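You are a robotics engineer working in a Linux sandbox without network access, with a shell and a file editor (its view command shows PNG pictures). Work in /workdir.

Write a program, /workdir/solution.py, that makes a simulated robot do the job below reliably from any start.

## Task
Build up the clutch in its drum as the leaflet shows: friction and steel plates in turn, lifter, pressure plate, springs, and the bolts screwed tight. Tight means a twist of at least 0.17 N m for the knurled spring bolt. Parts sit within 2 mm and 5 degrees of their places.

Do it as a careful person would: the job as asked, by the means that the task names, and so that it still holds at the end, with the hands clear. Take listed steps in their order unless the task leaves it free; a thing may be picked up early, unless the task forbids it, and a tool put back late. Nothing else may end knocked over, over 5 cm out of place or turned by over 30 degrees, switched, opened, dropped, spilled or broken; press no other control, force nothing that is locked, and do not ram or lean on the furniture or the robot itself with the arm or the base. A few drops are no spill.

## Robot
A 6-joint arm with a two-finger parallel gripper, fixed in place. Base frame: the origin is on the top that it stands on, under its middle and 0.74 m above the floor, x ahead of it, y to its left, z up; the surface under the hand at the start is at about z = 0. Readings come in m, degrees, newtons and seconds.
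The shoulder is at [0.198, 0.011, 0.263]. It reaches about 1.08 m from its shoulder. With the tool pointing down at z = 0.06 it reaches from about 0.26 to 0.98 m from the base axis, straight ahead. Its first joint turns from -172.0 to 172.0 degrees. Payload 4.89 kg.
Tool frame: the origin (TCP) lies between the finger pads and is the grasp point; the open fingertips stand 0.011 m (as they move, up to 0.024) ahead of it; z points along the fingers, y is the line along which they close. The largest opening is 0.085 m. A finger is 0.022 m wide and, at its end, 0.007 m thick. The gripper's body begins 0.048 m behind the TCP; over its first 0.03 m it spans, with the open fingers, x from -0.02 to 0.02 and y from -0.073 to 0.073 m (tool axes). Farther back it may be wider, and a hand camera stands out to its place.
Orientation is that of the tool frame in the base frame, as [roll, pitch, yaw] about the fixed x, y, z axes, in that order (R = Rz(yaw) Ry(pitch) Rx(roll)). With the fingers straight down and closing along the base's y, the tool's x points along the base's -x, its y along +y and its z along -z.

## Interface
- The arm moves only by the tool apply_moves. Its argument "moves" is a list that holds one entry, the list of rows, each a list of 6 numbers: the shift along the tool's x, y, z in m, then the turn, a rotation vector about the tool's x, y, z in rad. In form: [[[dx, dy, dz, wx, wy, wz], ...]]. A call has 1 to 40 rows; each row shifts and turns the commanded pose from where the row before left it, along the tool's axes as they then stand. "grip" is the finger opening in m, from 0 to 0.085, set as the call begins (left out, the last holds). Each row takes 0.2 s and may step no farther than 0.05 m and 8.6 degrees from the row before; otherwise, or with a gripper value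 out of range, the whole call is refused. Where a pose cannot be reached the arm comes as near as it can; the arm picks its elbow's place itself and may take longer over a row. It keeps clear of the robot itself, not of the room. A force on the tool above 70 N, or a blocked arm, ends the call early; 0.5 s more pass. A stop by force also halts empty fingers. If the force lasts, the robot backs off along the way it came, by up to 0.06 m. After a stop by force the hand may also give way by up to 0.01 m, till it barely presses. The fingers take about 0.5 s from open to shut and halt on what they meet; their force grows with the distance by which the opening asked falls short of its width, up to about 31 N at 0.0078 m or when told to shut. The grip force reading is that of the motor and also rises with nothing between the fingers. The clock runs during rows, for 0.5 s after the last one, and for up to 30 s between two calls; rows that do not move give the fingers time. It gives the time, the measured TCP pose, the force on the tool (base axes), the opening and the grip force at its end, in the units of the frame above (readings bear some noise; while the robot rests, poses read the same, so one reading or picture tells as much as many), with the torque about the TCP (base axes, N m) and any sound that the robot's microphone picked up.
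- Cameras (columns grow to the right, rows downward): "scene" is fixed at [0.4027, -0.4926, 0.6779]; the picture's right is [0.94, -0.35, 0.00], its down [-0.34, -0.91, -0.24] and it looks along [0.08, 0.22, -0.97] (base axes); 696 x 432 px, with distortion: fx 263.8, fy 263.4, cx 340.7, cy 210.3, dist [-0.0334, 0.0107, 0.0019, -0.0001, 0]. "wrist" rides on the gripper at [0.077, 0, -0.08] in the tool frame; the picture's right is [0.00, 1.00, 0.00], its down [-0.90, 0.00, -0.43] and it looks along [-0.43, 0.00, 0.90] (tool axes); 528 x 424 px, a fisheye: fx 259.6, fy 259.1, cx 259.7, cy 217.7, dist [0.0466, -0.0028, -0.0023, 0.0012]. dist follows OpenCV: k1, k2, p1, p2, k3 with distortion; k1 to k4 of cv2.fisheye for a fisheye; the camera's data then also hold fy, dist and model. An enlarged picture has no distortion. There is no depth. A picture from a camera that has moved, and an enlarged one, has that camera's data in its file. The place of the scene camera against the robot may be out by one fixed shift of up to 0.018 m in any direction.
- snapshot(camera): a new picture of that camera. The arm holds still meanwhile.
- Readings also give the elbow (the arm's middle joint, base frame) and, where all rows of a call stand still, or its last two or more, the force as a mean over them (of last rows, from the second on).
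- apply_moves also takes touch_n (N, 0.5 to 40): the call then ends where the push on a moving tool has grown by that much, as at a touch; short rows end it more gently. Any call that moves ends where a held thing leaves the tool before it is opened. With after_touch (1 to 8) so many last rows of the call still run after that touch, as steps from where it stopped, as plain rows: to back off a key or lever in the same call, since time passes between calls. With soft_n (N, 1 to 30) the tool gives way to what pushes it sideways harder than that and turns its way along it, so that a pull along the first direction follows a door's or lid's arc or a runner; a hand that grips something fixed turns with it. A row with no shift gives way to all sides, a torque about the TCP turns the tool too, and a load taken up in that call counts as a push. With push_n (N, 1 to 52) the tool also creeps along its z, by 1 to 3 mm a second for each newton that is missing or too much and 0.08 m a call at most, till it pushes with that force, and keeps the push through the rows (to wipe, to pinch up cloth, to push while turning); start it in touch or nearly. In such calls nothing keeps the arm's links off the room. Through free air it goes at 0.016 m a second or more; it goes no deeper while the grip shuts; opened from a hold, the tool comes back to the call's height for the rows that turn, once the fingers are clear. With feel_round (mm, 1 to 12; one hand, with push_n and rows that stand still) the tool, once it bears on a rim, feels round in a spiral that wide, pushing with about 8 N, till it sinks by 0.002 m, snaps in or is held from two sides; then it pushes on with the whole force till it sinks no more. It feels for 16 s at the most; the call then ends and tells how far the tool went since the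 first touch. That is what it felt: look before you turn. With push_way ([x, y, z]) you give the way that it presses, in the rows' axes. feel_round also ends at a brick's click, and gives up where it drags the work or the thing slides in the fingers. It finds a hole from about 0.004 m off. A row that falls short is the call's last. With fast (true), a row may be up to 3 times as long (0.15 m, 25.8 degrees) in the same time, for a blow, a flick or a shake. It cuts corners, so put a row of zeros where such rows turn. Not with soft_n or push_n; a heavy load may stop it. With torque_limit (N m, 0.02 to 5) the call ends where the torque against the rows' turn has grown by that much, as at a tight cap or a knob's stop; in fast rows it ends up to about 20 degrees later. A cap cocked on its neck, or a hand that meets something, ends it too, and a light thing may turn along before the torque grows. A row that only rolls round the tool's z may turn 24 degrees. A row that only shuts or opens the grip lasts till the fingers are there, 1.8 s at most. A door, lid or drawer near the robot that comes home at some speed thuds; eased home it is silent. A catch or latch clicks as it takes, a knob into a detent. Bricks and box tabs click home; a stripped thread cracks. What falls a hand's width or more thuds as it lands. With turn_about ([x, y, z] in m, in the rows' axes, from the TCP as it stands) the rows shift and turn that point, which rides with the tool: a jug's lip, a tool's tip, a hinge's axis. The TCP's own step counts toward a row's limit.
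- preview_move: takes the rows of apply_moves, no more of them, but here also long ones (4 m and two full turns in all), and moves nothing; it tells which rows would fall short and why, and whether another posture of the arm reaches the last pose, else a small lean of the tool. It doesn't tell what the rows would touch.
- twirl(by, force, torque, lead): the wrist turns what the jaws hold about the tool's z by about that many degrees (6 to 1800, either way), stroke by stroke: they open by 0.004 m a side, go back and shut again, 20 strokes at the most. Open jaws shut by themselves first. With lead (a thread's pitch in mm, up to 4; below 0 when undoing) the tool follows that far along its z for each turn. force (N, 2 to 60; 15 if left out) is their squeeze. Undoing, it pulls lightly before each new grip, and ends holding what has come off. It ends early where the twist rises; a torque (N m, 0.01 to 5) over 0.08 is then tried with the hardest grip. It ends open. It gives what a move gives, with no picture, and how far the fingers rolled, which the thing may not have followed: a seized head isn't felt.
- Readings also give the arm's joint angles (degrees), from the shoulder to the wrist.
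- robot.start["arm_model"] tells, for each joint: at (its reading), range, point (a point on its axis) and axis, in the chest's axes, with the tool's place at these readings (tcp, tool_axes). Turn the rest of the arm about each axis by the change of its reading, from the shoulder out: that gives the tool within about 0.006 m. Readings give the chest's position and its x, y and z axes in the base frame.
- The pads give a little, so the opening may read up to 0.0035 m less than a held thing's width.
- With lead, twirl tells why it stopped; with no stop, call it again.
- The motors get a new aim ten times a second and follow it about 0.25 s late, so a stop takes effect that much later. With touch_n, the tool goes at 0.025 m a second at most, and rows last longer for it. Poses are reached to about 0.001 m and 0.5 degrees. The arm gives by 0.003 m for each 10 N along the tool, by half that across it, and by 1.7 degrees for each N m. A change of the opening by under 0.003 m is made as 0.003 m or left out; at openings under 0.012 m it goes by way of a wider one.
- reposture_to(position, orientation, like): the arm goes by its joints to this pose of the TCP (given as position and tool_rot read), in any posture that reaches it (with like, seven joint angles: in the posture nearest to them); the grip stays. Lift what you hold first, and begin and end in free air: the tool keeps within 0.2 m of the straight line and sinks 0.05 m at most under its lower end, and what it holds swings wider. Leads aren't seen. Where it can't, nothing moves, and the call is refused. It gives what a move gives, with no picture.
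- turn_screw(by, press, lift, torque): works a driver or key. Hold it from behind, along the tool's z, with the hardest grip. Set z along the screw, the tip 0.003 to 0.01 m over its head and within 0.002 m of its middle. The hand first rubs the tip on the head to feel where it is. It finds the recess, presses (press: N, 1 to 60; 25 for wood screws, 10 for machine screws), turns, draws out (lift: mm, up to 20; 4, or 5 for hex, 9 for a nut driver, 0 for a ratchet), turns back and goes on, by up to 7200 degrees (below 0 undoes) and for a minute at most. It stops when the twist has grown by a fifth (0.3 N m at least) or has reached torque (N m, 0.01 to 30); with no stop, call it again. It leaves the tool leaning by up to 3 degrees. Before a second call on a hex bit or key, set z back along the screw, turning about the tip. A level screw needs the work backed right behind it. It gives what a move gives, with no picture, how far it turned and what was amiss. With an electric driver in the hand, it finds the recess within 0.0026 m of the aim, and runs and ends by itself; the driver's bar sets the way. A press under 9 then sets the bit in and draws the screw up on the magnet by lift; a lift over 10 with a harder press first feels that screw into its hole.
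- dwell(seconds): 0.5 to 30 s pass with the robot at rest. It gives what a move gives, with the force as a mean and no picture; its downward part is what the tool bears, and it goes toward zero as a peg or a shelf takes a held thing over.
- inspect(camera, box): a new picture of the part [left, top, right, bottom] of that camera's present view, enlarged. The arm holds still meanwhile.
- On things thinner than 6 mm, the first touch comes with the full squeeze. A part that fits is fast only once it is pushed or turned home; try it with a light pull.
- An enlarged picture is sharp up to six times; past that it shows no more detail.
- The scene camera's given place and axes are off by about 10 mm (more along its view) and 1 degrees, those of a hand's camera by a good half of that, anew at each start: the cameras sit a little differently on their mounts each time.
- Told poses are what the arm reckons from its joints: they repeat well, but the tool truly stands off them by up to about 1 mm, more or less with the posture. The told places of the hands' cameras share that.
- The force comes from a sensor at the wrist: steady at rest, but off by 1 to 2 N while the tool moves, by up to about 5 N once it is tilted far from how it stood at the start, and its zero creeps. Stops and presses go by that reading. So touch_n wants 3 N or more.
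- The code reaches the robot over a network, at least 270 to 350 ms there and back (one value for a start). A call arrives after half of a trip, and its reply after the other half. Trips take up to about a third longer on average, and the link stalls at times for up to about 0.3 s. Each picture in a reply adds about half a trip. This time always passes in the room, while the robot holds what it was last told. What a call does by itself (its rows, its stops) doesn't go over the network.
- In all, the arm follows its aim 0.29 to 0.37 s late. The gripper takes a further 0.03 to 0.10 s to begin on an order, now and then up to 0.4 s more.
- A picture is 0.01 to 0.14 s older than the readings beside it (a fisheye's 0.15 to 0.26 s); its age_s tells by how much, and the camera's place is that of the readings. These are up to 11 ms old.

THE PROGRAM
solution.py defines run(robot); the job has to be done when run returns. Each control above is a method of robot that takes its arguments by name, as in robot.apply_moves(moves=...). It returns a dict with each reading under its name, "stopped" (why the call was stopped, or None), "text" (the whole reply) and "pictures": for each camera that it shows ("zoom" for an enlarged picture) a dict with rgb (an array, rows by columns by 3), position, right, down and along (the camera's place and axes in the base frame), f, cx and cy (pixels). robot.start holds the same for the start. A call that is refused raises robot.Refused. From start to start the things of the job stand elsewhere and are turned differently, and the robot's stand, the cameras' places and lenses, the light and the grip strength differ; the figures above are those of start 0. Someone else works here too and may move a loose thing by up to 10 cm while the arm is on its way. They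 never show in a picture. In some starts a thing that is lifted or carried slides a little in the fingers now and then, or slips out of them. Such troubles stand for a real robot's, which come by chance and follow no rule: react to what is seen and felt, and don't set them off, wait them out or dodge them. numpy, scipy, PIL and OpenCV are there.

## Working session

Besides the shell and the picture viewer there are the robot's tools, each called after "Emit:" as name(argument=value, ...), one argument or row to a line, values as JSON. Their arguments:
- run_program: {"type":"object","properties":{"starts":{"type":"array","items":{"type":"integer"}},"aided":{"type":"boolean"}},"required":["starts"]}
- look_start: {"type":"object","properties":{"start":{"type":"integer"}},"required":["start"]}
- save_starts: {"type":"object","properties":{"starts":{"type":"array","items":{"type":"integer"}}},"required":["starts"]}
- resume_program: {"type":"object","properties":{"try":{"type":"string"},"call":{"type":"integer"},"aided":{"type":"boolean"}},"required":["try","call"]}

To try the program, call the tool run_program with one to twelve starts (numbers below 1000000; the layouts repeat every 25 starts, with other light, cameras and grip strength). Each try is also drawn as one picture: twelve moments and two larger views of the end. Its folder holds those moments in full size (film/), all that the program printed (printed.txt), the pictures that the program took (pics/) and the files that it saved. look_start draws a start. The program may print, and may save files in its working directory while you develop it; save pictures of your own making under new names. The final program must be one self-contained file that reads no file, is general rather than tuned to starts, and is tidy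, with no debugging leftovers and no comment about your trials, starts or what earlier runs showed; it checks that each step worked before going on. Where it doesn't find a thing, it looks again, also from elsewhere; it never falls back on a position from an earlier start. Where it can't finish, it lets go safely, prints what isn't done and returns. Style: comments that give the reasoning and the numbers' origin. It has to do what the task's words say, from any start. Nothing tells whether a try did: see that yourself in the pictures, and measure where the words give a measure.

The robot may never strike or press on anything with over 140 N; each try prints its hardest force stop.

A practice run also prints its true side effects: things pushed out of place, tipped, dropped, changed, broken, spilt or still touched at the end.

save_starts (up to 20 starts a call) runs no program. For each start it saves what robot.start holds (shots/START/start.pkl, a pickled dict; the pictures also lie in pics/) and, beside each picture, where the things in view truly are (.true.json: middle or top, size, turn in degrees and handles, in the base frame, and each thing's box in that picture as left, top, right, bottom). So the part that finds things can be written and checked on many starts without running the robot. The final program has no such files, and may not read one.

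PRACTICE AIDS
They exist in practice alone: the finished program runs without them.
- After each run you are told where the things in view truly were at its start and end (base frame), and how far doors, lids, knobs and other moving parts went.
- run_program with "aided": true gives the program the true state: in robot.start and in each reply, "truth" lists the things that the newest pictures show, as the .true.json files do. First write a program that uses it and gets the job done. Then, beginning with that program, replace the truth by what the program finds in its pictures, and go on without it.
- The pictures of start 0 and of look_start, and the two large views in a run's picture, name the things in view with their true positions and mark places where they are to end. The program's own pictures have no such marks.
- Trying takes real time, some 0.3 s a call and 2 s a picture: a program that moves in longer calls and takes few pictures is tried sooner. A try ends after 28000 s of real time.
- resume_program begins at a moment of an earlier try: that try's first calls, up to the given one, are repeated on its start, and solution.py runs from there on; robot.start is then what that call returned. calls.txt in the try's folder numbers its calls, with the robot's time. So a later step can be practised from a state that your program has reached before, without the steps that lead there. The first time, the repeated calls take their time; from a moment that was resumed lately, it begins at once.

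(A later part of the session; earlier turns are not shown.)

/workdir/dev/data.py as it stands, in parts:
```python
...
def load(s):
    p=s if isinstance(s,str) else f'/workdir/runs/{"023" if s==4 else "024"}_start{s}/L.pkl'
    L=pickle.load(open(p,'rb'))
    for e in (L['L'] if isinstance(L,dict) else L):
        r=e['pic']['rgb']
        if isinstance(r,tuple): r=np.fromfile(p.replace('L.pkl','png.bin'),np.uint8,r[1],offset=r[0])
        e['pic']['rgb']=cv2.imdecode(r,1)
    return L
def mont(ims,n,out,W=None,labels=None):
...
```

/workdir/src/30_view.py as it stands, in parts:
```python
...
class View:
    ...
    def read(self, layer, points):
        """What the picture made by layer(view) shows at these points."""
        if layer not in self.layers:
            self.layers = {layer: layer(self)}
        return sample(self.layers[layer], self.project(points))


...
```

Emit:
run_program(
  starts=[85,70,71,72,74,54,56,58,59,63,73,53],
  aided=true,
)

```text
start 85: the program ran to its end; ended at 1164 s after 463 calls; force stops 0; side effects: none; picture: runs/032_start85/film.png
truly, at the start (base frame, m): friction plate middle [0.254, -0.229, 0.016], turned -85.0 degrees; steel plate middle [0.238, -0.06, 0.015], turned -74.0 degrees; friction plate middle [0.421, -0.213, 0.016], turned -63.0 degrees; steel plate middle [0.405, -0.044, 0.015], turned -52.0 degrees; friction plate middle [0.429, -0.65, 0.016], turned -46.0 degrees; clutch lifter middle [0.487, -0.653, 0.031], turned -174.0 degrees; pressure plate middle [0.537, -0.87, 0.016], turned -38.0 degrees; clutch spring middle [0.178, -0.737, 0.008], turned 38.0 degrees; clutch spring middle [0.169, -0.506, 0.008], turned -41.0 degrees; clutch spring middle [0.322, -0.715, 0.008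], turned 168.0 degrees; knurled spring bolt middle [0.122, -0.661, 0.012], turned -30.0 degrees; knurled spring bolt middle [0.192, -0.855, 0.012], turned -85.0 degrees; knurled spring bolt middle [0.266, -0.761, 0.02], turned 145.0 degrees; ribbed drip mat middle [0.329, -0.136, 0.007], turned -85.0 degrees; small parts stand middle [0.249, -0.685, 0.015], turned -88.0 degrees
truly, at the end (base frame, m): friction plate middle [0.31, -0.45, 0.047], turned 90.0 degrees; steel plate middle [0.238, -0.06, 0.015], turned -74.0 degrees; steel plate middle [0.31, -0.45, 0.045], turned 135.0 degrees; friction plate middle [0.429, -0.65, 0.016], turned -46.0 degrees; clutch lifter middle [0.487, -0.653, 0.031], turned -174.0 degrees; clutch spring middle [0.178, -0.737, 0.008], turned 38.0 degrees; clutch spring middle [0.169, -0.506, 0.008], turned -41.0 degrees; clutch spring middle [0.322, -0.715, 0.008], turned 168.0 degrees; knurled spring bolt middle [0.122, -0.661, 0.012], turned -30.0 degrees; knurled spring bolt middle [0.192, -0.855, 0.012], turned -85.0 degrees; knurled spring bolt middle [0.266, -0.761, 0.02], turned 145.0 degrees; ribbed drip mat middle [0.329, -0.136, 0.007], turned -85.0 degrees; small parts stand middle [0.249, -0.685, 0.015], turned -88.0 degrees; leaflet middle [0.624, -0.45, 0.133], turned -90.0 degrees; ribbed drip mat middle [0.429, -0.65, 0.007], turned -90.0 degrees
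Setback: a steel plate is not in its place.
Setback: the fingers met something on the way to a steel plate.
Setback: a steel plate is not in its place.
Setback: the fingers met something on the way to a steel plate.
Setback: the fingers met something on the way to a steel plate.
Setback: the fingers met something on the way to a steel plate.
Setback: the fingers met something on the way to a steel plate.
Setback: the fingers met something on the way to a steel plate.
Not done: fitting a steel plate, fitting a friction plate, fitting a lifter, fitting a pressure plate, fitting a spring, fitting a spring, fitting a spring, fitting a bolt, fitting a bolt, fitting a bolt, tightening a bolt, tightening a bolt, tightening a bolt.
calls 463 pics 144 t 1163.7 cpu 140 missing [] fixtures 3 MB 208

start 70: the program ran to its end; ended at 1886 s after 612 calls; force stops 0; side effects: none; picture: runs/032_start70/film.png
truly, at the start (base frame, m): friction plate middle [0.146, 0.745, 0.016], turned -97.0 degrees; steel plate middle [0.166, 0.914, 0.015], turned -86.0 degrees; friction plate middle [0.313, 0.726, 0.016], turned -75.0 degrees; steel plate middle [0.333, 0.894, 0.015], turned -64.0 degrees; friction plate middle [0.364, 0.302, 0.016], turned -32.0 degrees; clutch lifter middle [0.331, 0.404, 0.014], turned 117.0 degrees; pressure plate middle [0.443, 0.082, 0.016], turned 64.0 degrees; clutch spring middle [0.07, 0.312, 0.008], turned 21.0 degrees; clutch spring middle [0.299, 0.081, 0.008], turned 4.0 degrees; clutch spring middle [0.127, 0.343, 0.008], turned 158.0 degrees; knurled spring bolt middle [0.089, 0.44, 0.012], turned 122.0 degrees; knurled spring bolt middle [0.222, 0.299, 0.02], turned -20.0 degrees; knurled spring bolt middle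 [0.105, 0.521, 0.012], turned -27.0 degrees
truly, at the end (base frame, m): friction plate middle [0.259, 0.5, 0.042], turned 90.0 degrees; friction plate middle [0.26, 0.5, 0.052], turned 135.0 degrees; steel plate middle [0.26, 0.5, 0.05], turned 90.0 degrees; friction plate middle [0.26, 0.5, 0.047], turned -45.0 degrees; clutch lifter middle [0.26, 0.5, 0.055], turned -160.0 degrees; pressure plate middle [0.26, 0.5, 0.06], turned 30.0 degrees; clutch spring middle [0.29, 0.5, 0.061], turned 90.0 degrees; clutch spring middle [0.245, 0.526, 0.061], turned 30.0 degrees; clutch spring middle [0.245, 0.474, 0.061], turned -60.0 degrees; knurled spring bolt middle [0.245, 0.474, 0.072], turned 74.0 degrees; knurled spring bolt middle [0.245, 0.526, 0.072], turned 101.0 degrees; knurled spring bolt middle [0.29, 0.5, 0.072], turned 5.0 degrees; leaflet middle [0.574, 0.5, 0.133], turned -90.0 degrees; ribbed drip mat middle [0.364, 0.302, 0.007], turned -76.0 degrees; ribbed drip mat middle [0.239, 0.82, 0.007], turned -97.0 degrees; small parts stand middle [0.2, 0.245, 0.015], turned -90.0 degrees
The clutch is built up and its bolts are tight.
calls 612 pics 127 t 1885.7 cpu 153 missing [] fixtures 3 MB 180

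start 71: the program ran to its end; ended at 2065 s after 750 calls; force stops 0; side effects: none; picture: runs/032_start71/film.png
truly, at the start (base frame, m): friction plate middle [0.239, 0.24, 0.016], turned -1.0 degrees; steel plate middle [0.069, 0.244, 0.015], turned 10.0 degrees; friction plate middle [0.243, 0.408, 0.016], turned 21.0 degrees; steel plate middle [0.073, 0.412, 0.015], turned 32.0 degrees; friction plate middle [0.656, 0.429, 0.016], turned 43.0 degrees; clutch lifter middle [0.361, 0.418, 0.014], turned 60.0 degrees; pressure plate middle [0.864, 0.385, 0.016], turned 150.0 degrees; clutch spring middle [0.357, 0.139, 0.008], turned 3.0 degrees; clutch spring middle [0.455, 0.163, 0.008], turned 33.0 degrees; clutch spring middle [0.815, 0.245, 0.016], turned -36.0 degrees; knurled spring bolt middle [0.903, 0.22, 0.012], turned -142.0 degrees; knurled spring bolt middle [0.552, 0.022, 0.012], turned -150.0 degrees; knurled spring bolt middle [0.533, 0.16, 0.012], turned 92.0 degrees; small parts stand middle [0.714, 0.222, 0.015], turned 5.0 degrees
truly, at the end (base frame, m): friction plate middle [0.45, 0.31, 0.052], turned 180.0 degrees; steel plate middle [0.45, 0.31, 0.05], turned 179.0 degrees; friction plate middle [0.45, 0.31, 0.042], turned 45.0 degrees; steel plate middle [0.45, 0.31, 0.045], turned 45.0 degrees; friction plate middle [0.449, 0.31, 0.047], turned 45.0 degrees; clutch lifter middle [0.45, 0.31, 0.055], turned -102.0 degrees; pressure plate middle [0.45, 0.31, 0.06], turned 120.0 degrees; clutch spring middle [0.423, 0.295, 0.061], turned 74.0 degrees; clutch spring middle [0.45, 0.34, 0.061], turned 170.0 degrees; clutch spring middle [0.476, 0.295, 0.061], turned -150.0 degrees; knurled spring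 bolt middle [0.476, 0.295, 0.071], turned -86.0 degrees; knurled spring bolt middle [0.45, 0.34, 0.071], turned 25.0 degrees; knurled spring bolt middle [0.424, 0.295, 0.071], turned -37.0 degrees; ribbed drip mat middle [0.656, 0.429, 0.007], turned -1.0 degrees; leaflet middle [0.45, 0.624, 0.133], turned 0.0 degrees; small parts stand middle [0.714, 0.222, 0.015], turned 5.0 degrees
Setback: the steel plate has shifted too far in the fingers.
Setback: the spring does not go in.
Setback: the part left the fingers.
The clutch is built up and its bolts are tight.
calls 750 pics 139 t 2065.2 cpu 130 missing [] fixtures 3 MB 181

start 72: the program ran to its end; ended at 1915 s after 655 calls; force stops 0; side effects: none; picture: runs/032_start72/film.png
truly, at the start (base frame, m): friction plate middle [0.227, -0.232, 0.016], turned -87.0 degrees; steel plate middle [0.217, -0.062, 0.015], turned -76.0 degrees; friction plate middle [0.395, -0.222, 0.016], turned -65.0 degrees; steel plate middle [0.385, -0.052, 0.015], turned -54.0 degrees; friction plate middle [0.426, -0.686, 0.016], turned -41.0 degrees; clutch lifter middle [0.293, -0.718, 0.022], turned -149.0 degrees; pressure plate middle [0.518, -0.892, 0.016], turned 128.0 degrees; clutch spring middle [0.389, -0.365, 0.018], turned 54.0 degrees; clutch spring middle [0.172, -0.675, 0.008], turned -85.0 degrees; clutch spring middle [0.385, -0.862, 0.008], turned 82.0 degrees; knurled spring bolt middle [0.281, -0.767, 0.02], turned -10.0 degrees; knurled spring bolt middle [0.427, -0.474, 0.012], turned 31.0 degrees; knurled spring bolt middle [0.041, -0.743, 0.012], turned -20.0 degrees; ribbed drip mat middle [0.306, -0.142, 0.007], turned -87.0 degrees; leaflet middle [0.624, -0.45, 0.133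], turned -90.0 degrees; small parts stand middle [0.255, -0.69, 0.015], turned -91.0 degrees
truly, at the end (base frame, m): friction plate middle [0.31, -0.449, 0.052], turned 90.0 degrees; steel plate middle [0.31, -0.45, 0.05], turned -91.0 degrees; friction plate middle [0.31, -0.45, 0.042], turned 135.0 degrees; steel plate middle [0.31, -0.45, 0.045], turned 135.0 degrees; friction plate middle [0.31, -0.45, 0.047], turned -45.0 degrees; clutch lifter middle [0.31, -0.45, 0.055], turned 85.0 degrees; pressure plate middle [0.31, -0.45, 0.06], turned -91.0 degrees; clutch spring middle [0.295, -0.423, 0.061], turned -15.0 degrees; clutch spring middle [0.34, -0.45, 0.061], turned 91.0 degrees; clutch spring middle [0.295, -0.475, 0.061], turned -61.0 degrees; knurled spring bolt middle [0.295, -0.424, 0.072], turned -82.0 degrees; knurled spring bolt middle [0.295, -0.476, 0.072], turned -89.0 degrees; knurled spring bolt middle [0.34, -0.45, 0.072], turned -162.0 degrees; ribbed drip mat middle [0.426, -0.686, 0.007], turned -85.0 degrees; small parts stand middle [0.255, -0.691, 0.015], turned -91.0 degrees; leaflet middle [0.624, -0.45, 0.133], turned -90.0 degrees
The clutch is built up and its bolts are tight.
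calls 655 pics 132 t 1914.8 cpu 152 missing [] fixtures 3 MB 211

start 74: the program ran to its end; ended at 3002 s after 1577 calls; force stops 0; side effects: clutch bolt is still touched; picture: runs/032_start74/film.png
truly, at the start (base frame, m): friction plate middle [0.124, 0.714, 0.016], turned -85.0 degrees; steel plate middle [0.109, 0.883, 0.015], turned -74.0 degrees; friction plate middle [0.291, 0.729, 0.016], turned -63.0 degrees; steel plate middle [0.276, 0.898, 0.015], turned -52.0 degrees; friction plate middle [0.374, 0.244, 0.016], turned -45.0 degrees; clutch lifter middle [0.127, 0.448, 0.014], turned -128.0 degrees; pressure plate middle [0.359, 0.025, 0.016], turned -24.0 degrees; clutch spring middle [0.398, 0.461, 0.008], turned -22.0 degrees; clutch spring middle [0.078, 0.206, 0.008], turned 13.0 degrees; clutch spring middle [0.173, 0.394, 0.008], turned -160.0 degrees; knurled spring bolt middle [0.03, 0.533, 0.012], turned 91.0 degrees; knurled spring bolt middle [0.094, 0.259, 0.012], turned -106.0 degrees; knurled spring bolt middle [0.245, 0.391, 0.009], turned 87.0 degrees; ribbed drip mat middle [0.2, 0.806, 0.007], turned -85.0 degrees
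truly, at the end (base frame, m): friction plate middle [0.261, 0.5, 0.047], turned -90.0 degrees; steel plate middle [0.26, 0.5, 0.05], turned -90.0 degrees; friction plate middle [0.261, 0.5, 0.053], turned -45.0 degrees; clutch lifter middle [0.26, 0.5, 0.055], turned 53.0 degrees; pressure plate middle [0.26, 0.5, 0.06], turned 150.0 degrees; clutch spring middle [0.245, 0.526, 0.062], turned 52.0 degrees; clutch spring middle [0.29, 0.5, 0.062], turned -90.0 degrees; clutch spring middle [0.245, 0.474, 0.062], turned -62.0 degrees; knurled spring bolt middle [0.244, 0.519, 0.081], turned 179.0 degrees; knurled spring bolt middle [0.29, 0.5, 0.078], turned -159.0 degrees; knurled spring bolt middle [0.244, 0.53, 0.092], turned -116.0 degrees; ribbed drip mat middle [0.2, 0.806, 0.007], turned -85.0 degrees; leaflet middle [0.539, 0.598, 0.133], turned -91.0 degrees; small parts stand middle [0.2, 0.245, 0.015], turned -90.0 degrees; ribbed drip mat middle [0.374, 0.244, 0.007], turned -89.0 degrees
Setback: a bolt is not in its place.
Setback: the bolt does not go in.
Setback: the bolt does not go in.
Setback: the bolt does not go in.
Setback: the bolt does not go in.
Setback: the bolt does not go in.
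Setback: the bolt does not go in.
Setback: the bolt does not go in.
Traceback (most recent call last):
  File "solution.py", line 2293, in run
    try: _run(Spy(robot))
         ~~~~^^^^^^^^^^^^
  File "solution.py", line 2200, in run
    job.work()
    ~~~~~~~~^^
  File "solution.py", line 1830, in work
    while self.step():
          ~~~~~~~~~^^
  File "solution.py", line 1850, in step
    self.fill(seat)
    ~~~~~~~~~^^^^^^
  File "solution.py", line 1927, in fill
    self.put(at_height(seat.pose, seat.drop), seat)
    ~~~~~~~~^^^^^^^^^^^^^^^^^^^^^^^^^^^^^^^^^^^^^^^
  File "solution.py", line 2243, in g
    try: r = f(self, *a, **k)
             ~^^^^^^^^^^^^^^^
  File "solution.py", line 2070, in put
    self.insert(reach, seat)
    ~~~~~~~~~~~^^^^^^^^^^^^^
  File "solution.py", line 2288, in insert
    return _insert(self, reach, seat)
  File "solution.py", line 2106, in insert
    met = arm.feel((lowest - before) * UP, force)
  File "solution.py", line 461, in feel
    return bool(self.follow(straight(self.aim, shift(*way) @ self.aim, step), touch_n=force))
                ~~~~~~~~~~~^^^^^^^^^^^^^^^^^^^^^^^^^^^^^^^^^^^^^^^^^^^^^^^^^^^^^^^^^^^^^^^^^
  File "solution.py", line 431, in follow
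    self.note(self.robot.apply_moves(moves=[rows], **options))
              ~~~~~~~~~~~~~~~~~~~~~~^^^^^^^^^^^^^^^^^^^^^^^^^
  File "solution.py", line 2256, in call
    if LAST.get('t', 0) > LAST.get('cap', 3000): raise SystemExit('time cap')
                                                 ^^^^^^^^^^^^^^^^^^^^^^^^^^^^
SystemExit: time cap
calls 1577 pics 182 t 3001.5 cpu 169 missing ['bolt'] fixtures 3 MB 184

start 54: the program ran to its end; ended at 2257 s after 778 calls; force stops 0; side effects: none; picture: runs/032_start54/film.png
truly, at the start (base frame, m): friction plate middle [0.348, -0.036, 0.016], turned -46.0 degrees; steel plate middle [0.229, 0.085, 0.015], turned -35.0 degrees; friction plate middle [0.468, 0.081, 0.016], turned -24.0 degrees; steel plate middle [0.35, 0.203, 0.015], turned -13.0 degrees; friction plate middle [0.805, -0.198, 0.016], turned 7.0 degrees; clutch lifter middle [0.771, -0.198, 0.02], turned 25.0 degrees; pressure plate middle [0.957, -0.307, 0.016], turned -51.0 degrees; clutch spring middle [0.661, -0.319, 0.016], turned 91.0 degrees; clutch spring middle [0.586, -0.274, 0.008], turned 63.0 degrees; clutch spring middle [0.683, -0.525, 0.008], turned 75.0 degrees; knurled spring bolt middle [0.397, -0.196, 0.012], turned -137.0 degrees; knurled spring bolt middle [0.874, -0.453, 0.012], turned -26.0 degrees; knurled spring bolt middle [0.514, -0.281, 0.012], turned 101.0 degrees
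truly, at the end (base frame, m): friction plate middle [0.573, -0.134, 0.052], turned 135.0 degrees; steel plate middle [0.573, -0.134, 0.05], turned 135.0 degrees; friction plate middle [0.572, -0.135, 0.042], turned 0.0 degrees; friction plate middle [0.572, -0.134, 0.047], turned -180.0 degrees; clutch lifter middle [0.573, -0.134, 0.055], turned 158.0 degrees; pressure plate middle [0.573, -0.134, 0.06], turned 75.0 degrees; clutch spring middle [0.58, -0.163, 0.061], turned 15.0 degrees; clutch spring middle [0.543, -0.126, 0.061], turned 31.0 degrees; clutch spring middle [0.594, -0.112, 0.061], turned -39.0 degrees; knurled spring bolt middle [0.581, -0.163, 0.071], turned 124.0 degrees; knurled spring bolt middle [0.544, -0.126, 0.071], turned 157.0 degrees; knurled spring bolt middle [0.594, -0.113, 0.072], turned 165.0 degrees; ribbed drip mat middle [0.805, -0.198, 0.007], turned -37.0 degrees; small parts stand middle [0.711, -0.357, 0.015], turned -45.0 degrees; leaflet middle [0.795, 0.088, 0.133], turned -45.0 degrees
Setback: the steel plate has shifted too far in the fingers.
Setback: the fingers met something on the way to a steel plate.
Setback: the fingers met something on the way to a steel plate.
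Setback: the fingers met something on the way to a steel plate.
Setback: the fingers met something on the way to a steel plate.
Setback: a pressure plate is not where it was seen.
Setback: a bolt is not in its place.
The clutch is built up and its bolts are tight.
calls 778 pics 179 t 2256.4 cpu 158 missing [] fixtures 3 MB 193

start 56: the program ran to its end; ended at 1075 s after 350 calls; force stops 0; side effects: none; picture: runs/032_start56/film.png
truly, at the start (base frame, m): friction plate middle [0.34, 0.008, 0.016], turned -43.0 degrees; steel plate middle [0.216, 0.125, 0.015], turned -32.0 degrees; friction plate middle [0.455, 0.13, 0.016], turned -21.0 degrees; steel plate middle [0.332, 0.247, 0.015], turned -10.0 degrees; friction plate middle [0.755, -0.151, 0.016], turned -3.0 degrees; clutch lifter middle [0.549, -0.281, 0.014], turned 9.0 degrees; pressure plate middle [0.865, -0.327, 0.016], turned -48.0 degrees; clutch spring middle [0.476, -0.282, 0.008], turned 35.0 degrees; clutch spring middle [0.526, -0.376, 0.008], turned 49.0 degrees; clutch spring middle [0.554, -0.22, 0.013], turned -128.0 degrees; knurled spring bolt middle [0.441, -0.151, 0.009], turned -162.0 degrees; knurled spring bolt middle [0.605, -0.205, 0.012], turned 139.0 degrees; knurled spring bolt middle [0.672, -0.328, 0.02], turned -131.0 degrees; canister middle [0.375, 0.559, 0.108], turned -68.0 degrees; ribbed drip mat middle [0.336, 0.127, 0.007], turned -43.0 degrees; leaflet middle [0.759, 0.123, 0.133], turned -45.0 degrees
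truly, at the end (base frame, m): friction plate middle [0.537, -0.099, 0.047], turned 90.0 degrees; steel plate middle [0.537, -0.099, 0.05], turned 135.0 degrees; friction plate middle [0.754, -0.152, 0.016], turned -3.0 degrees; clutch lifter middle [0.465, -0.215, 0.01], turned 68.0 degrees; pressure plate middle [0.865, -0.327, 0.016], turned -48.0 degrees; clutch spring middle [0.476, -0.282, 0.008], turned 35.0 degrees; clutch spring middle [0.526, -0.376, 0.008], turned 49.0 degrees; clutch spring middle [0.554, -0.22, 0.013], turned -128.0 degrees; knurled spring bolt middle [0.441, -0.151, 0.009], turned -162.0 degrees; knurled spring bolt middle [0.605, -0.205, 0.012], turned 139.0 degrees; knurled spring bolt middle [0.672, -0.328, 0.02], turned -131.0 degrees; small parts stand middle [0.675, -0.322, 0.015], turned -45.0 degrees; ribbed drip mat middle [0.754, -0.152, 0.007], turned -47.0 degrees; leaflet middle [0.759, 0.123, 0.133], turned -45.0 degrees; ribbed drip mat middle [0.336, 0.127, 0.007], turned -43.0 degrees
Setback: the fingers did not get hold of a lifter.
Setback: a lifter is not where it was seen.
Setback: the fingers did not get hold of a lifter.
Setback: no way to take hold of a friction plate.
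Setback: no way to take hold of a friction plate.
Setback: no way to take hold of a friction plate.
Setback: no way to take hold of a friction plate.
Setback: no way to take hold of a friction plate.
Setback: no way to take hold of a friction plate.
Setback: no way to take hold of a friction plate.
Not done: fitting a friction plate, fitting a lifter, fitting a pressure plate, fitting a spring, fitting a spring, fitting a spring, fitting a bolt, fitting a bolt, fitting a bolt, tightening a bolt, tightening a bolt, tightening a bolt.
calls 350 pics 127 t 1074.6 cpu 356 missing [] fixtures 3 MB 203

start 58: the program ran to its end; ended at 3002 s after 1318 calls; force stops 0; side effects: none; picture: runs/032_start58/film.png
truly, at the start (base frame, m): friction plate middle [0.155, 0.548, 0.016], turned -86.0 degrees; steel plate middle [0.143, 0.717, 0.015], turned -75.0 degrees; friction plate middle [0.323, 0.56, 0.016], turned -64.0 degrees; steel plate middle [0.311, 0.729, 0.015], turned -53.0 degrees; friction plate middle [0.429, 0.149, 0.016], turned -42.0 degrees; clutch lifter middle [0.327, 0.173, 0.01], turned 98.0 degrees; pressure plate middle [0.315, -0.165, 0.016], turned 111.0 degrees; clutch spring middle [0.038, 0.259, 0.008], turned -30.0 degrees; clutch spring middle [0.376, 0.291, 0.018], turned -21.0 degrees; clutch spring middle [0.436, 0.327, 0.008], turned 126.0 degrees; knurled spring bolt middle [0.237, 0.296, 0.022], turned 53.0 degrees; knurled spring bolt middle [0.399, -0.035, 0.012], turned 8.0 degrees; knurled spring bolt middle [0.19, 0.381, 0.012], turned 163.0 degrees; leaflet middle [0.624, 0.35, 0.133], turned -90.0 degrees; ribbed drip mat middle [0.429, 0.149, 0.007], turned -86.0 degrees
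truly, at the end (base frame, m): friction plate middle [0.31, 0.351, 0.047], turned -90.0 degrees; steel plate middle [0.31, 0.35, 0.05], turned -90.0 degrees; friction plate middle [0.311, 0.35, 0.042], turned -135.0 degrees; steel plate middle [0.31, 0.35, 0.045], turned 135.0 degrees; friction plate middle [0.31, 0.35, 0.053], turned -45.0 degrees; clutch lifter middle [0.31, 0.35, 0.055], turned -99.0 degrees; pressure plate middle [0.31, 0.35, 0.06], turned 31.0 degrees; clutch spring middle [0.339, 0.35, 0.061], turned 45.0 degrees; clutch spring middle [0.294, 0.324, 0.061], turned -29.0 degrees; clutch spring middle [0.294, 0.376, 0.061], turned 3.0 degrees; knurled spring bolt middle [0.295, 0.376, 0.072], turned -116.0 degrees; knurled spring bolt middle [0.34, 0.35, 0.072], turned 41.0 degrees; knurled spring bolt middle [0.295, 0.324, 0.078], turned 78.0 degrees; ribbed drip mat middle [0.429, 0.149, 0.007], turned -86.0 degrees; small parts stand middle [0.259, 0.074, 0.015], turned -87.0 degrees; leaflet middle [0.624, 0.35, 0.133], turned -90.0 degrees
Setback: a steel plate is not where it was seen.
Setback: a friction plate is not where it was seen.
Setback: a friction plate is not in its place.
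Setback: the fingers did not get hold of a pressure plate.
Setback: the pressure plate does not go in.
Setback: the pressure plate does not go in.
Setback: the pressure plate does not go in.
Setback: a spring is not where it was seen.
Setback: a bolt is not where it was seen.
Setback: a bolt is not where it was seen.
Traceback (most recent call last):
  File "solution.py", line 2293, in run
    try: _run(Spy(robot))
         ~~~~^^^^^^^^^^^^
  File "solution.py", line 2200, in run
    job.work()
    ~~~~~~~~^^
  File "solution.py", line 1830, in work
    while self.step():
          ~~~~~~~~~^^
  File "solution.py", line 1856, in step
    self.tighten(seat)
    ~~~~~~~~~~~~^^^^^^
  File "solution.py", line 2243, in g
    try: r = f(self, *a, **k)
             ~^^^^^^^^^^^^^^^
  File "solution.py", line 2143, in tighten
    reach, short = self.approach(bolt, HEAD_GRIP)
                   ~~~~~~~~~~~~~^^^^^^^^^^^^^^^^^
  File "solution.py", line 2123, in approach
    return reach, self.go_in(reach, grip)
                  ~~~~~~~~~~^^^^^^^^^^^^^
  File "solution.py", line 1972, in go_in
    if not arm.feel(reach.way * (near - RUN_IN), step=2.5 * MM):
           ~~~~~~~~^^^^^^^^^^^^^^^^^^^^^^^^^^^^^^^^^^^^^^^^^^^^
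  File "solution.py", line 461, in feel
    return bool(self.follow(straight(self.aim, shift(*way) @ self.aim, step), touch_n=force))
                ~~~~~~~~~~~^^^^^^^^^^^^^^^^^^^^^^^^^^^^^^^^^^^^^^^^^^^^^^^^^^^^^^^^^^^^^^^^^
  File "solution.py", line 431, in follow
    self.note(self.robot.apply_moves(moves=[rows], **options))
              ~~~~~~~~~~~~~~~~~~~~~~^^^^^^^^^^^^^^^^^^^^^^^^^
  File "solution.py", line 2256, in call
    if LAST.get('t', 0) > LAST.get('cap', 3000): raise SystemExit('time cap')
                                                 ^^^^^^^^^^^^^^^^^^^^^^^^^^^^
SystemExit: time cap
calls 1318 pics 184 t 3001.9 cpu 207 missing [] fixtures 3 MB 196

start 59: the program ran to its end; ended at 2449 s after 878 calls; force stops 0; side effects: none; picture: runs/032_start59/film.png
truly, at the start (base frame, m): friction plate middle [0.666, 0.488, 0.016], turned -129.0 degrees; steel plate middle [0.772, 0.621, 0.015], turned -118.0 degrees; friction plate middle [0.796, 0.383, 0.016], turned -107.0 degrees; steel plate middle [0.903, 0.515, 0.015], turned -96.0 degrees; friction plate middle [0.551, 0.015, 0.016], turned -91.0 degrees; clutch lifter middle [0.38, 0.002, 0.014], turned 118.0 degrees; pressure plate middle [0.355, -0.139, 0.016], turned -159.0 degrees; clutch spring middle [0.473, 0.281, 0.008], turned -152.0 degrees; clutch spring middle [0.312, 0.203, 0.008], turned 111.0 degrees; clutch spring middle [0.238, 0.174, 0.008], turned -135.0 degrees; knurled spring bolt middle [0.403, 0.286, 0.012], turned 63.0 degrees; knurled spring bolt middle [0.345, 0.257, 0.012], turned 140.0 degrees; knurled spring bolt middle [0.499, 0.321, 0.012], turned -40.0 degrees
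truly, at the end (base frame, m): friction plate middle [0.608, 0.241, 0.042], turned 45.0 degrees; steel plate middle [0.608, 0.24, 0.05], turned 45.0 degrees; friction plate middle [0.608, 0.24, 0.047], turned 90.0 degrees; friction plate middle [0.609, 0.241, 0.052], turned 90.0 degrees; clutch lifter middle [0.608, 0.24, 0.055], turned -60.0 degrees; pressure plate middle [0.608, 0.241, 0.06], turned -134.0 degrees; clutch spring middle [0.616, 0.27, 0.061], turned -15.0 degrees; clutch spring middle [0.63, 0.22, 0.061], turned -138.0 degrees; clutch spring middle [0.58, 0.233, 0.061], turned -140.0 degrees; knurled spring bolt middle [0.579, 0.233, 0.071], turned 147.0 degrees; knurled spring bolt middle [0.629, 0.219, 0.071], turned 100.0 degrees; knurled spring bolt middle [0.616, 0.269, 0.071], turned -25.0 degrees; leaflet middle [0.83, 0.019, 0.133], turned -135.0 degrees; ribbed drip mat middle [0.784, 0.502, 0.007], turned -129.0 degrees; ribbed drip mat middle [0.551, 0.015, 0.007], turned -135.0 degrees; small parts stand middle [0.385, 0.103, 0.015], turned -135.0 degrees
Setback: the fingers did not get hold of a lifter.
Setback: a bolt is not in its place.
Setback: the hand snagged on its way out.
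Setback: a spring is not in its place.
Setback: the hand snagged on its way out.
Setback: the hand snagged on its way out.
Setback: the hand snagged on its way out.
Setback: the hand snagged on its way out.
The clutch is built up and its bolts are tight.
calls 878 pics 186 t 2448.3 cpu 196 missing [] fixtures 3 MB 188

start 63: the program ran to its end; ended at 1506 s after 555 calls; force stops 1, the hardest at 70 N; side effects: none; picture: runs/032_start63/film.png
truly, at the start (base frame, m): friction plate middle [0.213, 0.293, 0.016], turned -86.0 degrees; steel plate middle [0.202, 0.463, 0.015], turned -75.0 degrees; friction plate middle [0.381, 0.305, 0.016], turned -64.0 degrees; steel plate middle [0.369, 0.474, 0.015], turned -53.0 degrees; friction plate middle [0.418, -0.178, 0.016], turned -47.0 degrees; clutch lifter middle [0.368, -0.116, 0.02], turned -107.0 degrees; pressure plate middle [0.492, -0.388, 0.016], turned -85.0 degrees; clutch spring middle [0.17, 0.044, 0.008], turned 107.0 degrees; clutch spring middle [0.182, 0.111, 0.008], turned 2.0 degrees; clutch spring middle [0.289, -0.39, 0.008], turned -14.0 degrees; knurled spring bolt middle [0.342, -0.046, 0.012], turned -98.0 degrees; knurled spring bolt middle [0.226, -0.026, 0.022], turned -135.0 degrees; knurled spring bolt middle [0.154, -0.321, 0.012], turned 112.0 degrees; leaflet middle [0.624, 0.05, 0.133], turned -90.0 degrees; ribbed drip mat middle [0.418, -0.178, 0.007], turned -91.0 degrees
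truly, at the end (base frame, m): friction plate middle [0.31, 0.05, 0.053], turned -45.0 degrees; clutch lifter middle [0.31, 0.05, 0.055], turned -123.0 degrees; pressure plate middle [0.31, 0.05, 0.06], turned 30.0 degrees; clutch spring middle [0.17, 0.044, 0.008], turned 107.0 degrees; clutch spring middle [0.295, 0.076, 0.062], turned -139.0 degrees; clutch spring middle [0.34, 0.05, 0.062], turned -42.0 degrees; knurled spring bolt middle [0.342, -0.046, 0.012], turned -98.0 degrees; knurled spring bolt middle [0.226, -0.026, 0.022], turned -135.0 degrees; knurled spring bolt middle [0.154, -0.321, 0.012], turned 112.0 degrees; leaflet middle [0.624, 0.05, 0.133], turned -90.0 degrees; ribbed drip mat middle [0.291, 0.384, 0.007], turned -86.0 degrees; small parts stand middle [0.25, -0.205, 0.015], turned -90.0 degrees; ribbed drip mat middle [0.418, -0.178, 0.007], turned -91.0 degrees
Setback: the fingers met something on the way to a spring.
Setback: the fingers met something on the way to a spring.
Setback: the fingers met something on the way to a spring.
Setback: the fingers met something on the way to a spring.
Setback: the fingers met something on the way to a spring.
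Setback: the fingers met something on the way to a spring.
Setback: the fingers met something on the way to a spring.
Setback: the fingers met something on the way to a spring.
Setback: the fingers met something on the way to a spring.
Setback: the fingers met something on the way to a spring.
Not done: fitting a spring, fitting a bolt, fitting a bolt, fitting a bolt, tightening a bolt, tightening a bolt, tightening a bolt.
calls 555 pics 130 t 1506.3 cpu 245 missing [] fixtures 3 MB 209

start 73: the program ran to its end; ended at 545 s after 205 calls; force stops 0; side effects: none; picture: runs/032_start73/film.png
truly, at the start (base frame, m): friction plate middle [0.788, -0.209, 0.016], turned 168.0 degrees; steel plate middle [0.955, -0.243, 0.015], turned 179.0 degrees; friction plate middle [0.754, -0.373, 0.016], turned -170.0 degrees; steel plate middle [0.921, -0.408, 0.015], turned -159.0 degrees; friction plate middle [0.35, -0.429, 0.016], turned -136.0 degrees; clutch lifter middle [0.35, -0.514, 0.01], turned 21.0 degrees; pressure plate middle [0.109, -0.424, 0.016], turned 159.0 degrees; clutch spring middle [0.52, -0.151, 0.008], turned -123.0 degrees; clutch spring middle [0.383, -0.289, 0.016], turned -16.0 degrees; clutch spring middle [0.365, -0.164, 0.008], turned -79.0 degrees; knurled spring bolt middle [0.178, -0.154, 0.012], turned 165.0 degrees; knurled spring bolt middle [0.295, -0.035, 0.012], turned 32.0 degrees; knurled spring bolt middle [0.495, -0.233, 0.022], turned 106.0 degrees; ribbed drip mat middle [0.35, -0.429, 0.007], turned -180.0 degrees; small parts stand middle [0.307, -0.266, 0.015], turned -180.0 degrees; leaflet middle [0.55, -0.624, 0.133], turned -180.0 degrees
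truly, at the end (base frame, m): friction plate middle [0.788, -0.209, 0.016], turned 168.0 degrees; steel plate middle [0.955, -0.243, 0.015], turned 179.0 degrees; friction plate middle [0.754, -0.373, 0.016], turned -170.0 degrees; steel plate middle [0.921, -0.408, 0.015], turned -159.0 degrees; friction plate middle [0.55, -0.31, 0.042], turned -135.0 degrees; clutch lifter middle [0.35, -0.514, 0.01], turned 21.0 degrees; pressure plate middle [0.109, -0.424, 0.016], turned 159.0 degrees; clutch spring middle [0.52, -0.151, 0.008], turned -123.0 degrees; clutch spring middle [0.383, -0.289, 0.016], turned -16.0 degrees; clutch spring middle [0.365, -0.164, 0.008], turned -79.0 degrees; knurled spring bolt middle [0.178, -0.154, 0.012], turned 165.0 degrees; knurled spring bolt middle [0.295, -0.035, 0.012], turned 32.0 degrees; knurled spring bolt middle [0.495, -0.233, 0.022], turned 106.0 degrees; small parts stand middle [0.307, -0.266, 0.015], turned -180.0 degrees; ribbed drip mat middle [0.35, -0.429, 0.007], turned 180.0 degrees; leaflet middle [0.55, -0.624, 0.133], turned -180.0 degrees
Setback: no way to take hold of a steel plate.
Setback: no way to take hold of a steel plate.
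Setback: no way to take hold of a steel plate.
Setback: no way to take hold of a steel plate.
Setback: no way to take hold of a steel plate.
Setback: no way to take hold of a steel plate.
Setback: no way to take hold of a steel plate.
Setback: no way to take hold of a steel plate.
Setback: no way to take hold of a steel plate.
Setback: no way to take hold of a steel plate.
Not done: fitting a steel plate, fitting a friction plate, fitting a steel plate, fitting a friction plate, fitting a lifter, fitting a pressure plate, fitting a spring, fitting a spring, fitting a spring, fitting a bolt, fitting a bolt, fitting a bolt, tightening a bolt, tightening a bolt, tightening a bolt.
calls 205 pics 94 t 544.4 cpu 123 missing [] fixtures 3 MB 201

start 53: the program ran to its end; ended at 1757 s after 556 calls; force stops 0; side effects: none; picture: runs/032_start53/film.png
truly, at the start (base frame, m): friction plate middle [0.151, 0.698, 0.016], turned -101.0 degrees; steel plate middle [0.183, 0.865, 0.015], turned -90.0 degrees; friction plate middle [0.316, 0.666, 0.016], turned -79.0 degrees; steel plate middle [0.348, 0.833, 0.015], turned -68.0 degrees; friction plate middle [0.429, 0.25, 0.016], turned -46.0 degrees; clutch lifter middle [0.23, 0.357, 0.014], turned -168.0 degrees; pressure plate middle [0.407, 0.024, 0.016], turned 75.0 degrees; clutch spring middle [0.47, 0.481, 0.008], turned 10.0 degrees; clutch spring middle [0.092, 0.469, 0.008], turned -14.0 degrees; clutch spring middle [0.182, 0.378, 0.008], turned -84.0 degrees; knurled spring bolt middle [0.116, 0.189, 0.012], turned 35.0 degrees; knurled spring bolt middle [0.254, 0.31, 0.02], turned 154.0 degrees; knurled spring bolt middle [0.075, 0.361, 0.012], turned -140.0 degrees; ribbed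 drip mat middle [0.249, 0.765, 0.007], turned -101.0 degrees
truly, at the end (base frame, m): friction plate middle [0.31, 0.45, 0.047], turned 90.0 degrees; friction plate middle [0.31, 0.45, 0.052], turned 135.0 degrees; steel plate middle [0.31, 0.45, 0.05], turned 135.0 degrees; friction plate middle [0.31, 0.45, 0.042], turned -45.0 degrees; clutch lifter middle [0.31, 0.45, 0.055], turned -128.0 degrees; pressure plate middle [0.31, 0.45, 0.06], turned 30.0 degrees; clutch spring middle [0.34, 0.45, 0.061], turned 103.0 degrees; clutch spring middle [0.295, 0.476, 0.061], turned -164.0 degrees; clutch spring middle [0.295, 0.424, 0.061], turned 104.0 degrees; knurled spring bolt middle [0.295, 0.424, 0.072], turned 142.0 degrees; knurled spring bolt middle [0.295, 0.476, 0.072], turned 112.0 degrees; knurled spring bolt middle [0.34, 0.45, 0.072], turned -172.0 degrees; leaflet middle [0.624, 0.45, 0.133], turned -90.0 degrees; ribbed drip mat middle [0.429, 0.25, 0.007], turned -90.0 degrees; ribbed drip mat middle [0.249, 0.765, 0.007], turned -101.0 degrees; small parts stand middle [0.26, 0.189, 0.015], turned -93.0 degrees
The clutch is built up and its bolts are tight.
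calls 556 pics 123 t 1757.0 cpu 126 missing [] fixtures 3 MB 185
```

```bash
cd /workdir; f(){ grep -v "  \. " runs/032_start$1/log.txt | grep -m$2 -B$3 -A$4 "PRINT Setback" | cut -c1-190; echo; }; f 85 1 5 9; f 73 1 8 3; grep -E "examine \[lifter" runs/032_start56/log.txt | head -4 | cut -c1-190;  grep -E "examine \[lifter" runs/032_start73/log.txt | head -4 | cut -c1-190
```

```text
560 c202 p66     confirm 0.97 0.2 0.1
587 c217 p67     hold [0.36 0.43] [ 2.9 -0.   3.6] [ 1. -5.  5.] {err [20.2  2.5 45. ] y-74 t0} {err [23.   3.4 41.4] y-74 t0} (261.0 -56.6 56.4 y-168 t6)
587 c217 p67 > put (309.6 -450.1 64.6 y0 t0) Seat
600 c221 p68     hold [0.39 0.47] [2.3 0.1 0.2] [-1. -0. -1.] {err [-0.1 -1.  65.5] y135 t0} {err [-2.5 -1.1 65.6] y135 t0} (307.5 -451.1 110.6 y0 t1)
628 c235 p70     sits steel plate 0.84 (-0.1 0.6 -2.5 y1 t1) {err [-0.4 -0.1  4.6] y135 t0}
628 c235 p70 PRINT Setback: a steel plate is not in its place.
628 c235 p70 > find_again steel plate [ 309.6 -450.1   49.6]
644 c243 p74   examine [steel plate] [ 309.6 -450.1   49.6] -> None
653 c247 p76 > gather [View,View]
660 c251 p78     sits friction plate 0.83 (0.4 0.7 -0.4 y0 t0) {err [-0.4 -0.1 -0.2] y90 t0}
660 c251 p78 > search [steel plate]
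747 c284 p94 > gather [16]
757 c288 p96   examine [steel plate] [238.1 -60.8  15. ] -> steel plate(237.5 -59.7 14.8 y17 t0){err [-0.5  0.3 -0.2] y-74 t0}
757 c288 p96   plan steel plate(237.5 -59.7 14.8 y17 t0){err [-0.5  0.3 -0.2] y-74 t0} -> Move(2.2 w77 g0.0 <2.2 lean0 cam-0.0 s-1 way0.9> <0.0 lean0 cam-0.0 s1 way1.0>)
757 c288 p96 > take steel plate(237.5 -59.7 14.8 y17 t0){err [-0.5  0.3 -0.2] y-74 t0} Move(2.2 w77 g0.0 <2.2 lean0 cam-0.0 s-1 way0.9> <0.0 lean0 cam-0.0 s1 way1.0>)

290 c94 p48 > take friction plate(349.7 -428.7 15.5 y-1 t0){err [-0.3  0.3 -0.5] y-136 t0} Move(0.0 w82 g0.0 <0.0 lean0 cam-0.0 s1 way1.0> <0.0 lean0 cam-0.0 s1 way1.0>)
299 c96 p49     confirm 0.83 0.8 0.1
323 c108 p50     hold [0.7  0.91] [-0.7 -0.6  0.9] [-0. -0.  0.] {err [-0.1  0.6 -0.3] y-136 t0} {err [-0.7 -0.1 -1.1] y-136 t0} (348.3 -429.1 60.9 y-91 t0)
323 c108 p50 > put (549.6 -309.8 66.0 y-90 t0) Seat
328 c110 p51     hold [0.89 0.89] [ 0.  -0.1 -0. ] [0. 0. 0.] {err [-0.5  0.2 -1.5] y-135 t0} {err [-0.7  0.2 -1.5] y-135 t0} (549.3 -309.8 110.5 y-90 t0)
356 c124 p53     sits friction plate 0.78 (0.1 0.4 -0.8 y-0 t0) {err [-0.4  0.2 -0.5] y-135 t0}
356 c124 p53   plan steel plate(954.2 -242.9 14.8 y44 t0){err [-0.8  0.1 -0.2] y179 t0} -> None
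356 c124 p53   plan steel plate(920.4 -407.5 14.8 y21 t0){err [-0.6  0.5 -0.2] y-159 t0} -> None
356 c124 p53 PRINT Setback: no way to take hold of a steel plate.
356 c124 p53 > find_again steel plate [ 920.4 -407.5   14.8]
366 c128 p55   examine [steel plate] [ 920.4 -407.5   14.8] -> steel plate(920.5 -407.3 14.8 y21 t0){err [-0.5  0.7 -0.2] y-159 t0}
366 c128 p55 > find_again steel plate [ 954.2 -242.9   14.8]

300 c96 p49   examine [lifter] [ 552.9 -276.4   15. ] -> None
324 c104 p53   examine [lifter] [168.7  96.7  15. ] -> None
336 c108 p55   examine [lifter] [  48.1 -220.7   15. ] -> None
357 c116 p59   examine [lifter] [391.3 128.4  15. ] -> None
290 c94 p48   examine [lifter] [ 347.5 -512.4   15. ] -> lifter(350.4 -513.6 10.2 y-98 t110){err [ 0.3 -0.6 -0.1] y21 t111}
```

```bash
cd /workdir; grep -B3 -A12 "c202 p66" runs/032_start85/log.txt | cut -c1-170; grep -E "lifter" runs/032_start56/log.txt | grep -v "> None" | head -8 | cut -c1-170; export OMP_NUM_THREADS=1; cat > /tmp/d.py <<'EOF'
exec(open('/workdir/dev/revt.py').read())
ims=[];lab=[]
L=load('runs/032_start85/L.pkl')['L']
for i in (66,67,68): ims.append(L[i]['pic']['rgb']); lab.append(f'85 {i}')
L=load('runs/032_start56/L.pkl')['L']
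for i in (48,49): ims.append(L[i]['pic']['rgb']); lab.append(f'56 {i}')
i=next(i for i,e in enumerate(L) if any(p[0]=='lifter' for p in e['parts']))
ims.append(L[i-1]['pic']['rgb']); lab.append(f'56 {i-1}')
mont(ims,3,'/tmp/a.png',340,lab)
EOF
python /tmp/d.py
```

```text
547 c198 p65   plan steel plate(237.4 -59.6 14.9 y16 t0){err [-0.6  0.4 -0.1] y-74 t0} -> Move(2.4 w77 g0.0 <2.4 lean0 cam-0.0 s-1 way0.9> <0.0 lean0 cam-0.0 s1 way1.0>)
547 c198 p65 > take steel plate(237.4 -59.6 14.9 y16 t0){err [-0.6  0.4 -0.1] y-74 t0} Move(2.4 w77 g0.0 <2.4 lean0 cam-0.0 s-1 way0.9> <0.0 lean0 cam-0.0 s1 way1.0>)
555 c200 p65    . reposture_to  [ 531.8 -308.6  182.7] F [-0.6, -0.4, -1.9] Tz 0.0 gap 85.3  
560 c202 p66     confirm 0.97 0.2 0.1
569 c206 p66    . apply_moves  [241.9 -59.9  33.9] F [-0.2, -0.3, -0.1] Tz 0.0 gap 68.5  
578 c212 p66    . apply_moves  [239.4 -59.6  29.1] F [0.5, 0.0, 0.5] Tz 0.0 gap 68.5  
580 c213 p66    . apply_moves {'grip': 0.0755} [239.4 -59.6  29.1] F [0.9, -0.3, 0.6] Tz 0.0 gap 75.2  
582 c214 p66    . apply_moves  [239.3 -59.6  28.2] F [0.1, 0.0, 0.6] Tz 0.01 gap 75.2  
584 c215 p66    . apply_moves {'grip': 0.085} [239.3 -59.6  28.2] F [0.8, -0.5, -0.1] Tz 0.0 gap 85.3  
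587 c216 p66    . apply_moves  [260.  -57.   70.2] F [0.5, -0.3, -0.2] Tz -0.02 gap 85.3  
587 c217 p67     hold [0.36 0.43] [ 2.9 -0.   3.6] [ 1. -5.  5.] {err [20.2  2.5 45. ] y-74 t0} {err [23.   3.4 41.4] y-74 t0} (261.0 -56.6 56.4 y-168 t6)
587 c217 p67 > put (309.6 -450.1 64.6 y0 t0) Seat
595 c219 p67    . reposture_to  [ 482.6 -152.4  183. ] F [-0.3, -1.2, -2.0] Tz 0.09 gap 85.3  
600 c221 p68     hold [0.39 0.47] [2.3 0.1 0.2] [-1. -0. -1.] {err [-0.1 -1.  65.5] y135 t0} {err [-2.5 -1.1 65.6] y135 t0} (307.5 -451.1 110.6 y0 t1)
616 c229 p68    . apply_moves  [ 313.8 -449.7   75.3] F [0.0, -0.6, 0.3] Tz -0.02 gap 85.3  
618 c230 p68    . apply_moves {'grip': 0.07200000000000001} [ 313.7 -449.8   75.2] F [0.2, -0.5, 0.1] Tz -0.02 gap 72.5  
388 c128 p65   examine [lifter] [ 813.  -179.8   15. ] -> lifter(812.7 -178.6 17.9 y153 t90){err [346.8  36.9   7.9] y68 t111}
654 c250 p85 > take lifter(812.7 -178.6 17.9 y153 t90){err [346.8  36.9   7.9] y68 t111} Move(2.2 w8 g2.1 <0.0 lean10 cam+0.2 s1 way1.0> <0.0 lean10 cam-0.2 s1 way1.0>)
684 c262 p86 ! take Trouble the fingers did not get hold of a lifter 
684 c262 p86 PRINT Setback: the fingers did not get hold of a lifter.
688 c263 p86 > find_again lifter [ 813.2 -178.7   16. ]
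741 c285 p97   examine [lifter] [ 817.8 -192.3   15. ] -> lifter(801.5 -149.1 18.4 y3 t97){err [337.5  65.9   8.3] y68 t111}
741 c285 p97 > take lifter(801.5 -149.1 18.4 y3 t97){err [337.5  65.9   8.3] y68 t111} Move(2.1 w8 g2.1 <0.0 lean3 cam-0.1 s1 way1.0> <0.0 lean10 cam+0.2 s1 way1.0>)
754 c287 p98 ! take Trouble a lifter is not where it was seen Traceback (most recent call last):
  File "/tmp/d.py", line 7, in <module>
    i=next(i for i,e in enumerate(L) if any(p[0]=='lifter' for p in e['parts']))
  File "/tmp/d.py", line 7, in <genexpr>
    i=next(i for i,e in enumerate(L) if any(p[0]=='lifter' for p in e['parts']))
                                                                    ~^^^^^^^^^
KeyError: 'parts'
```

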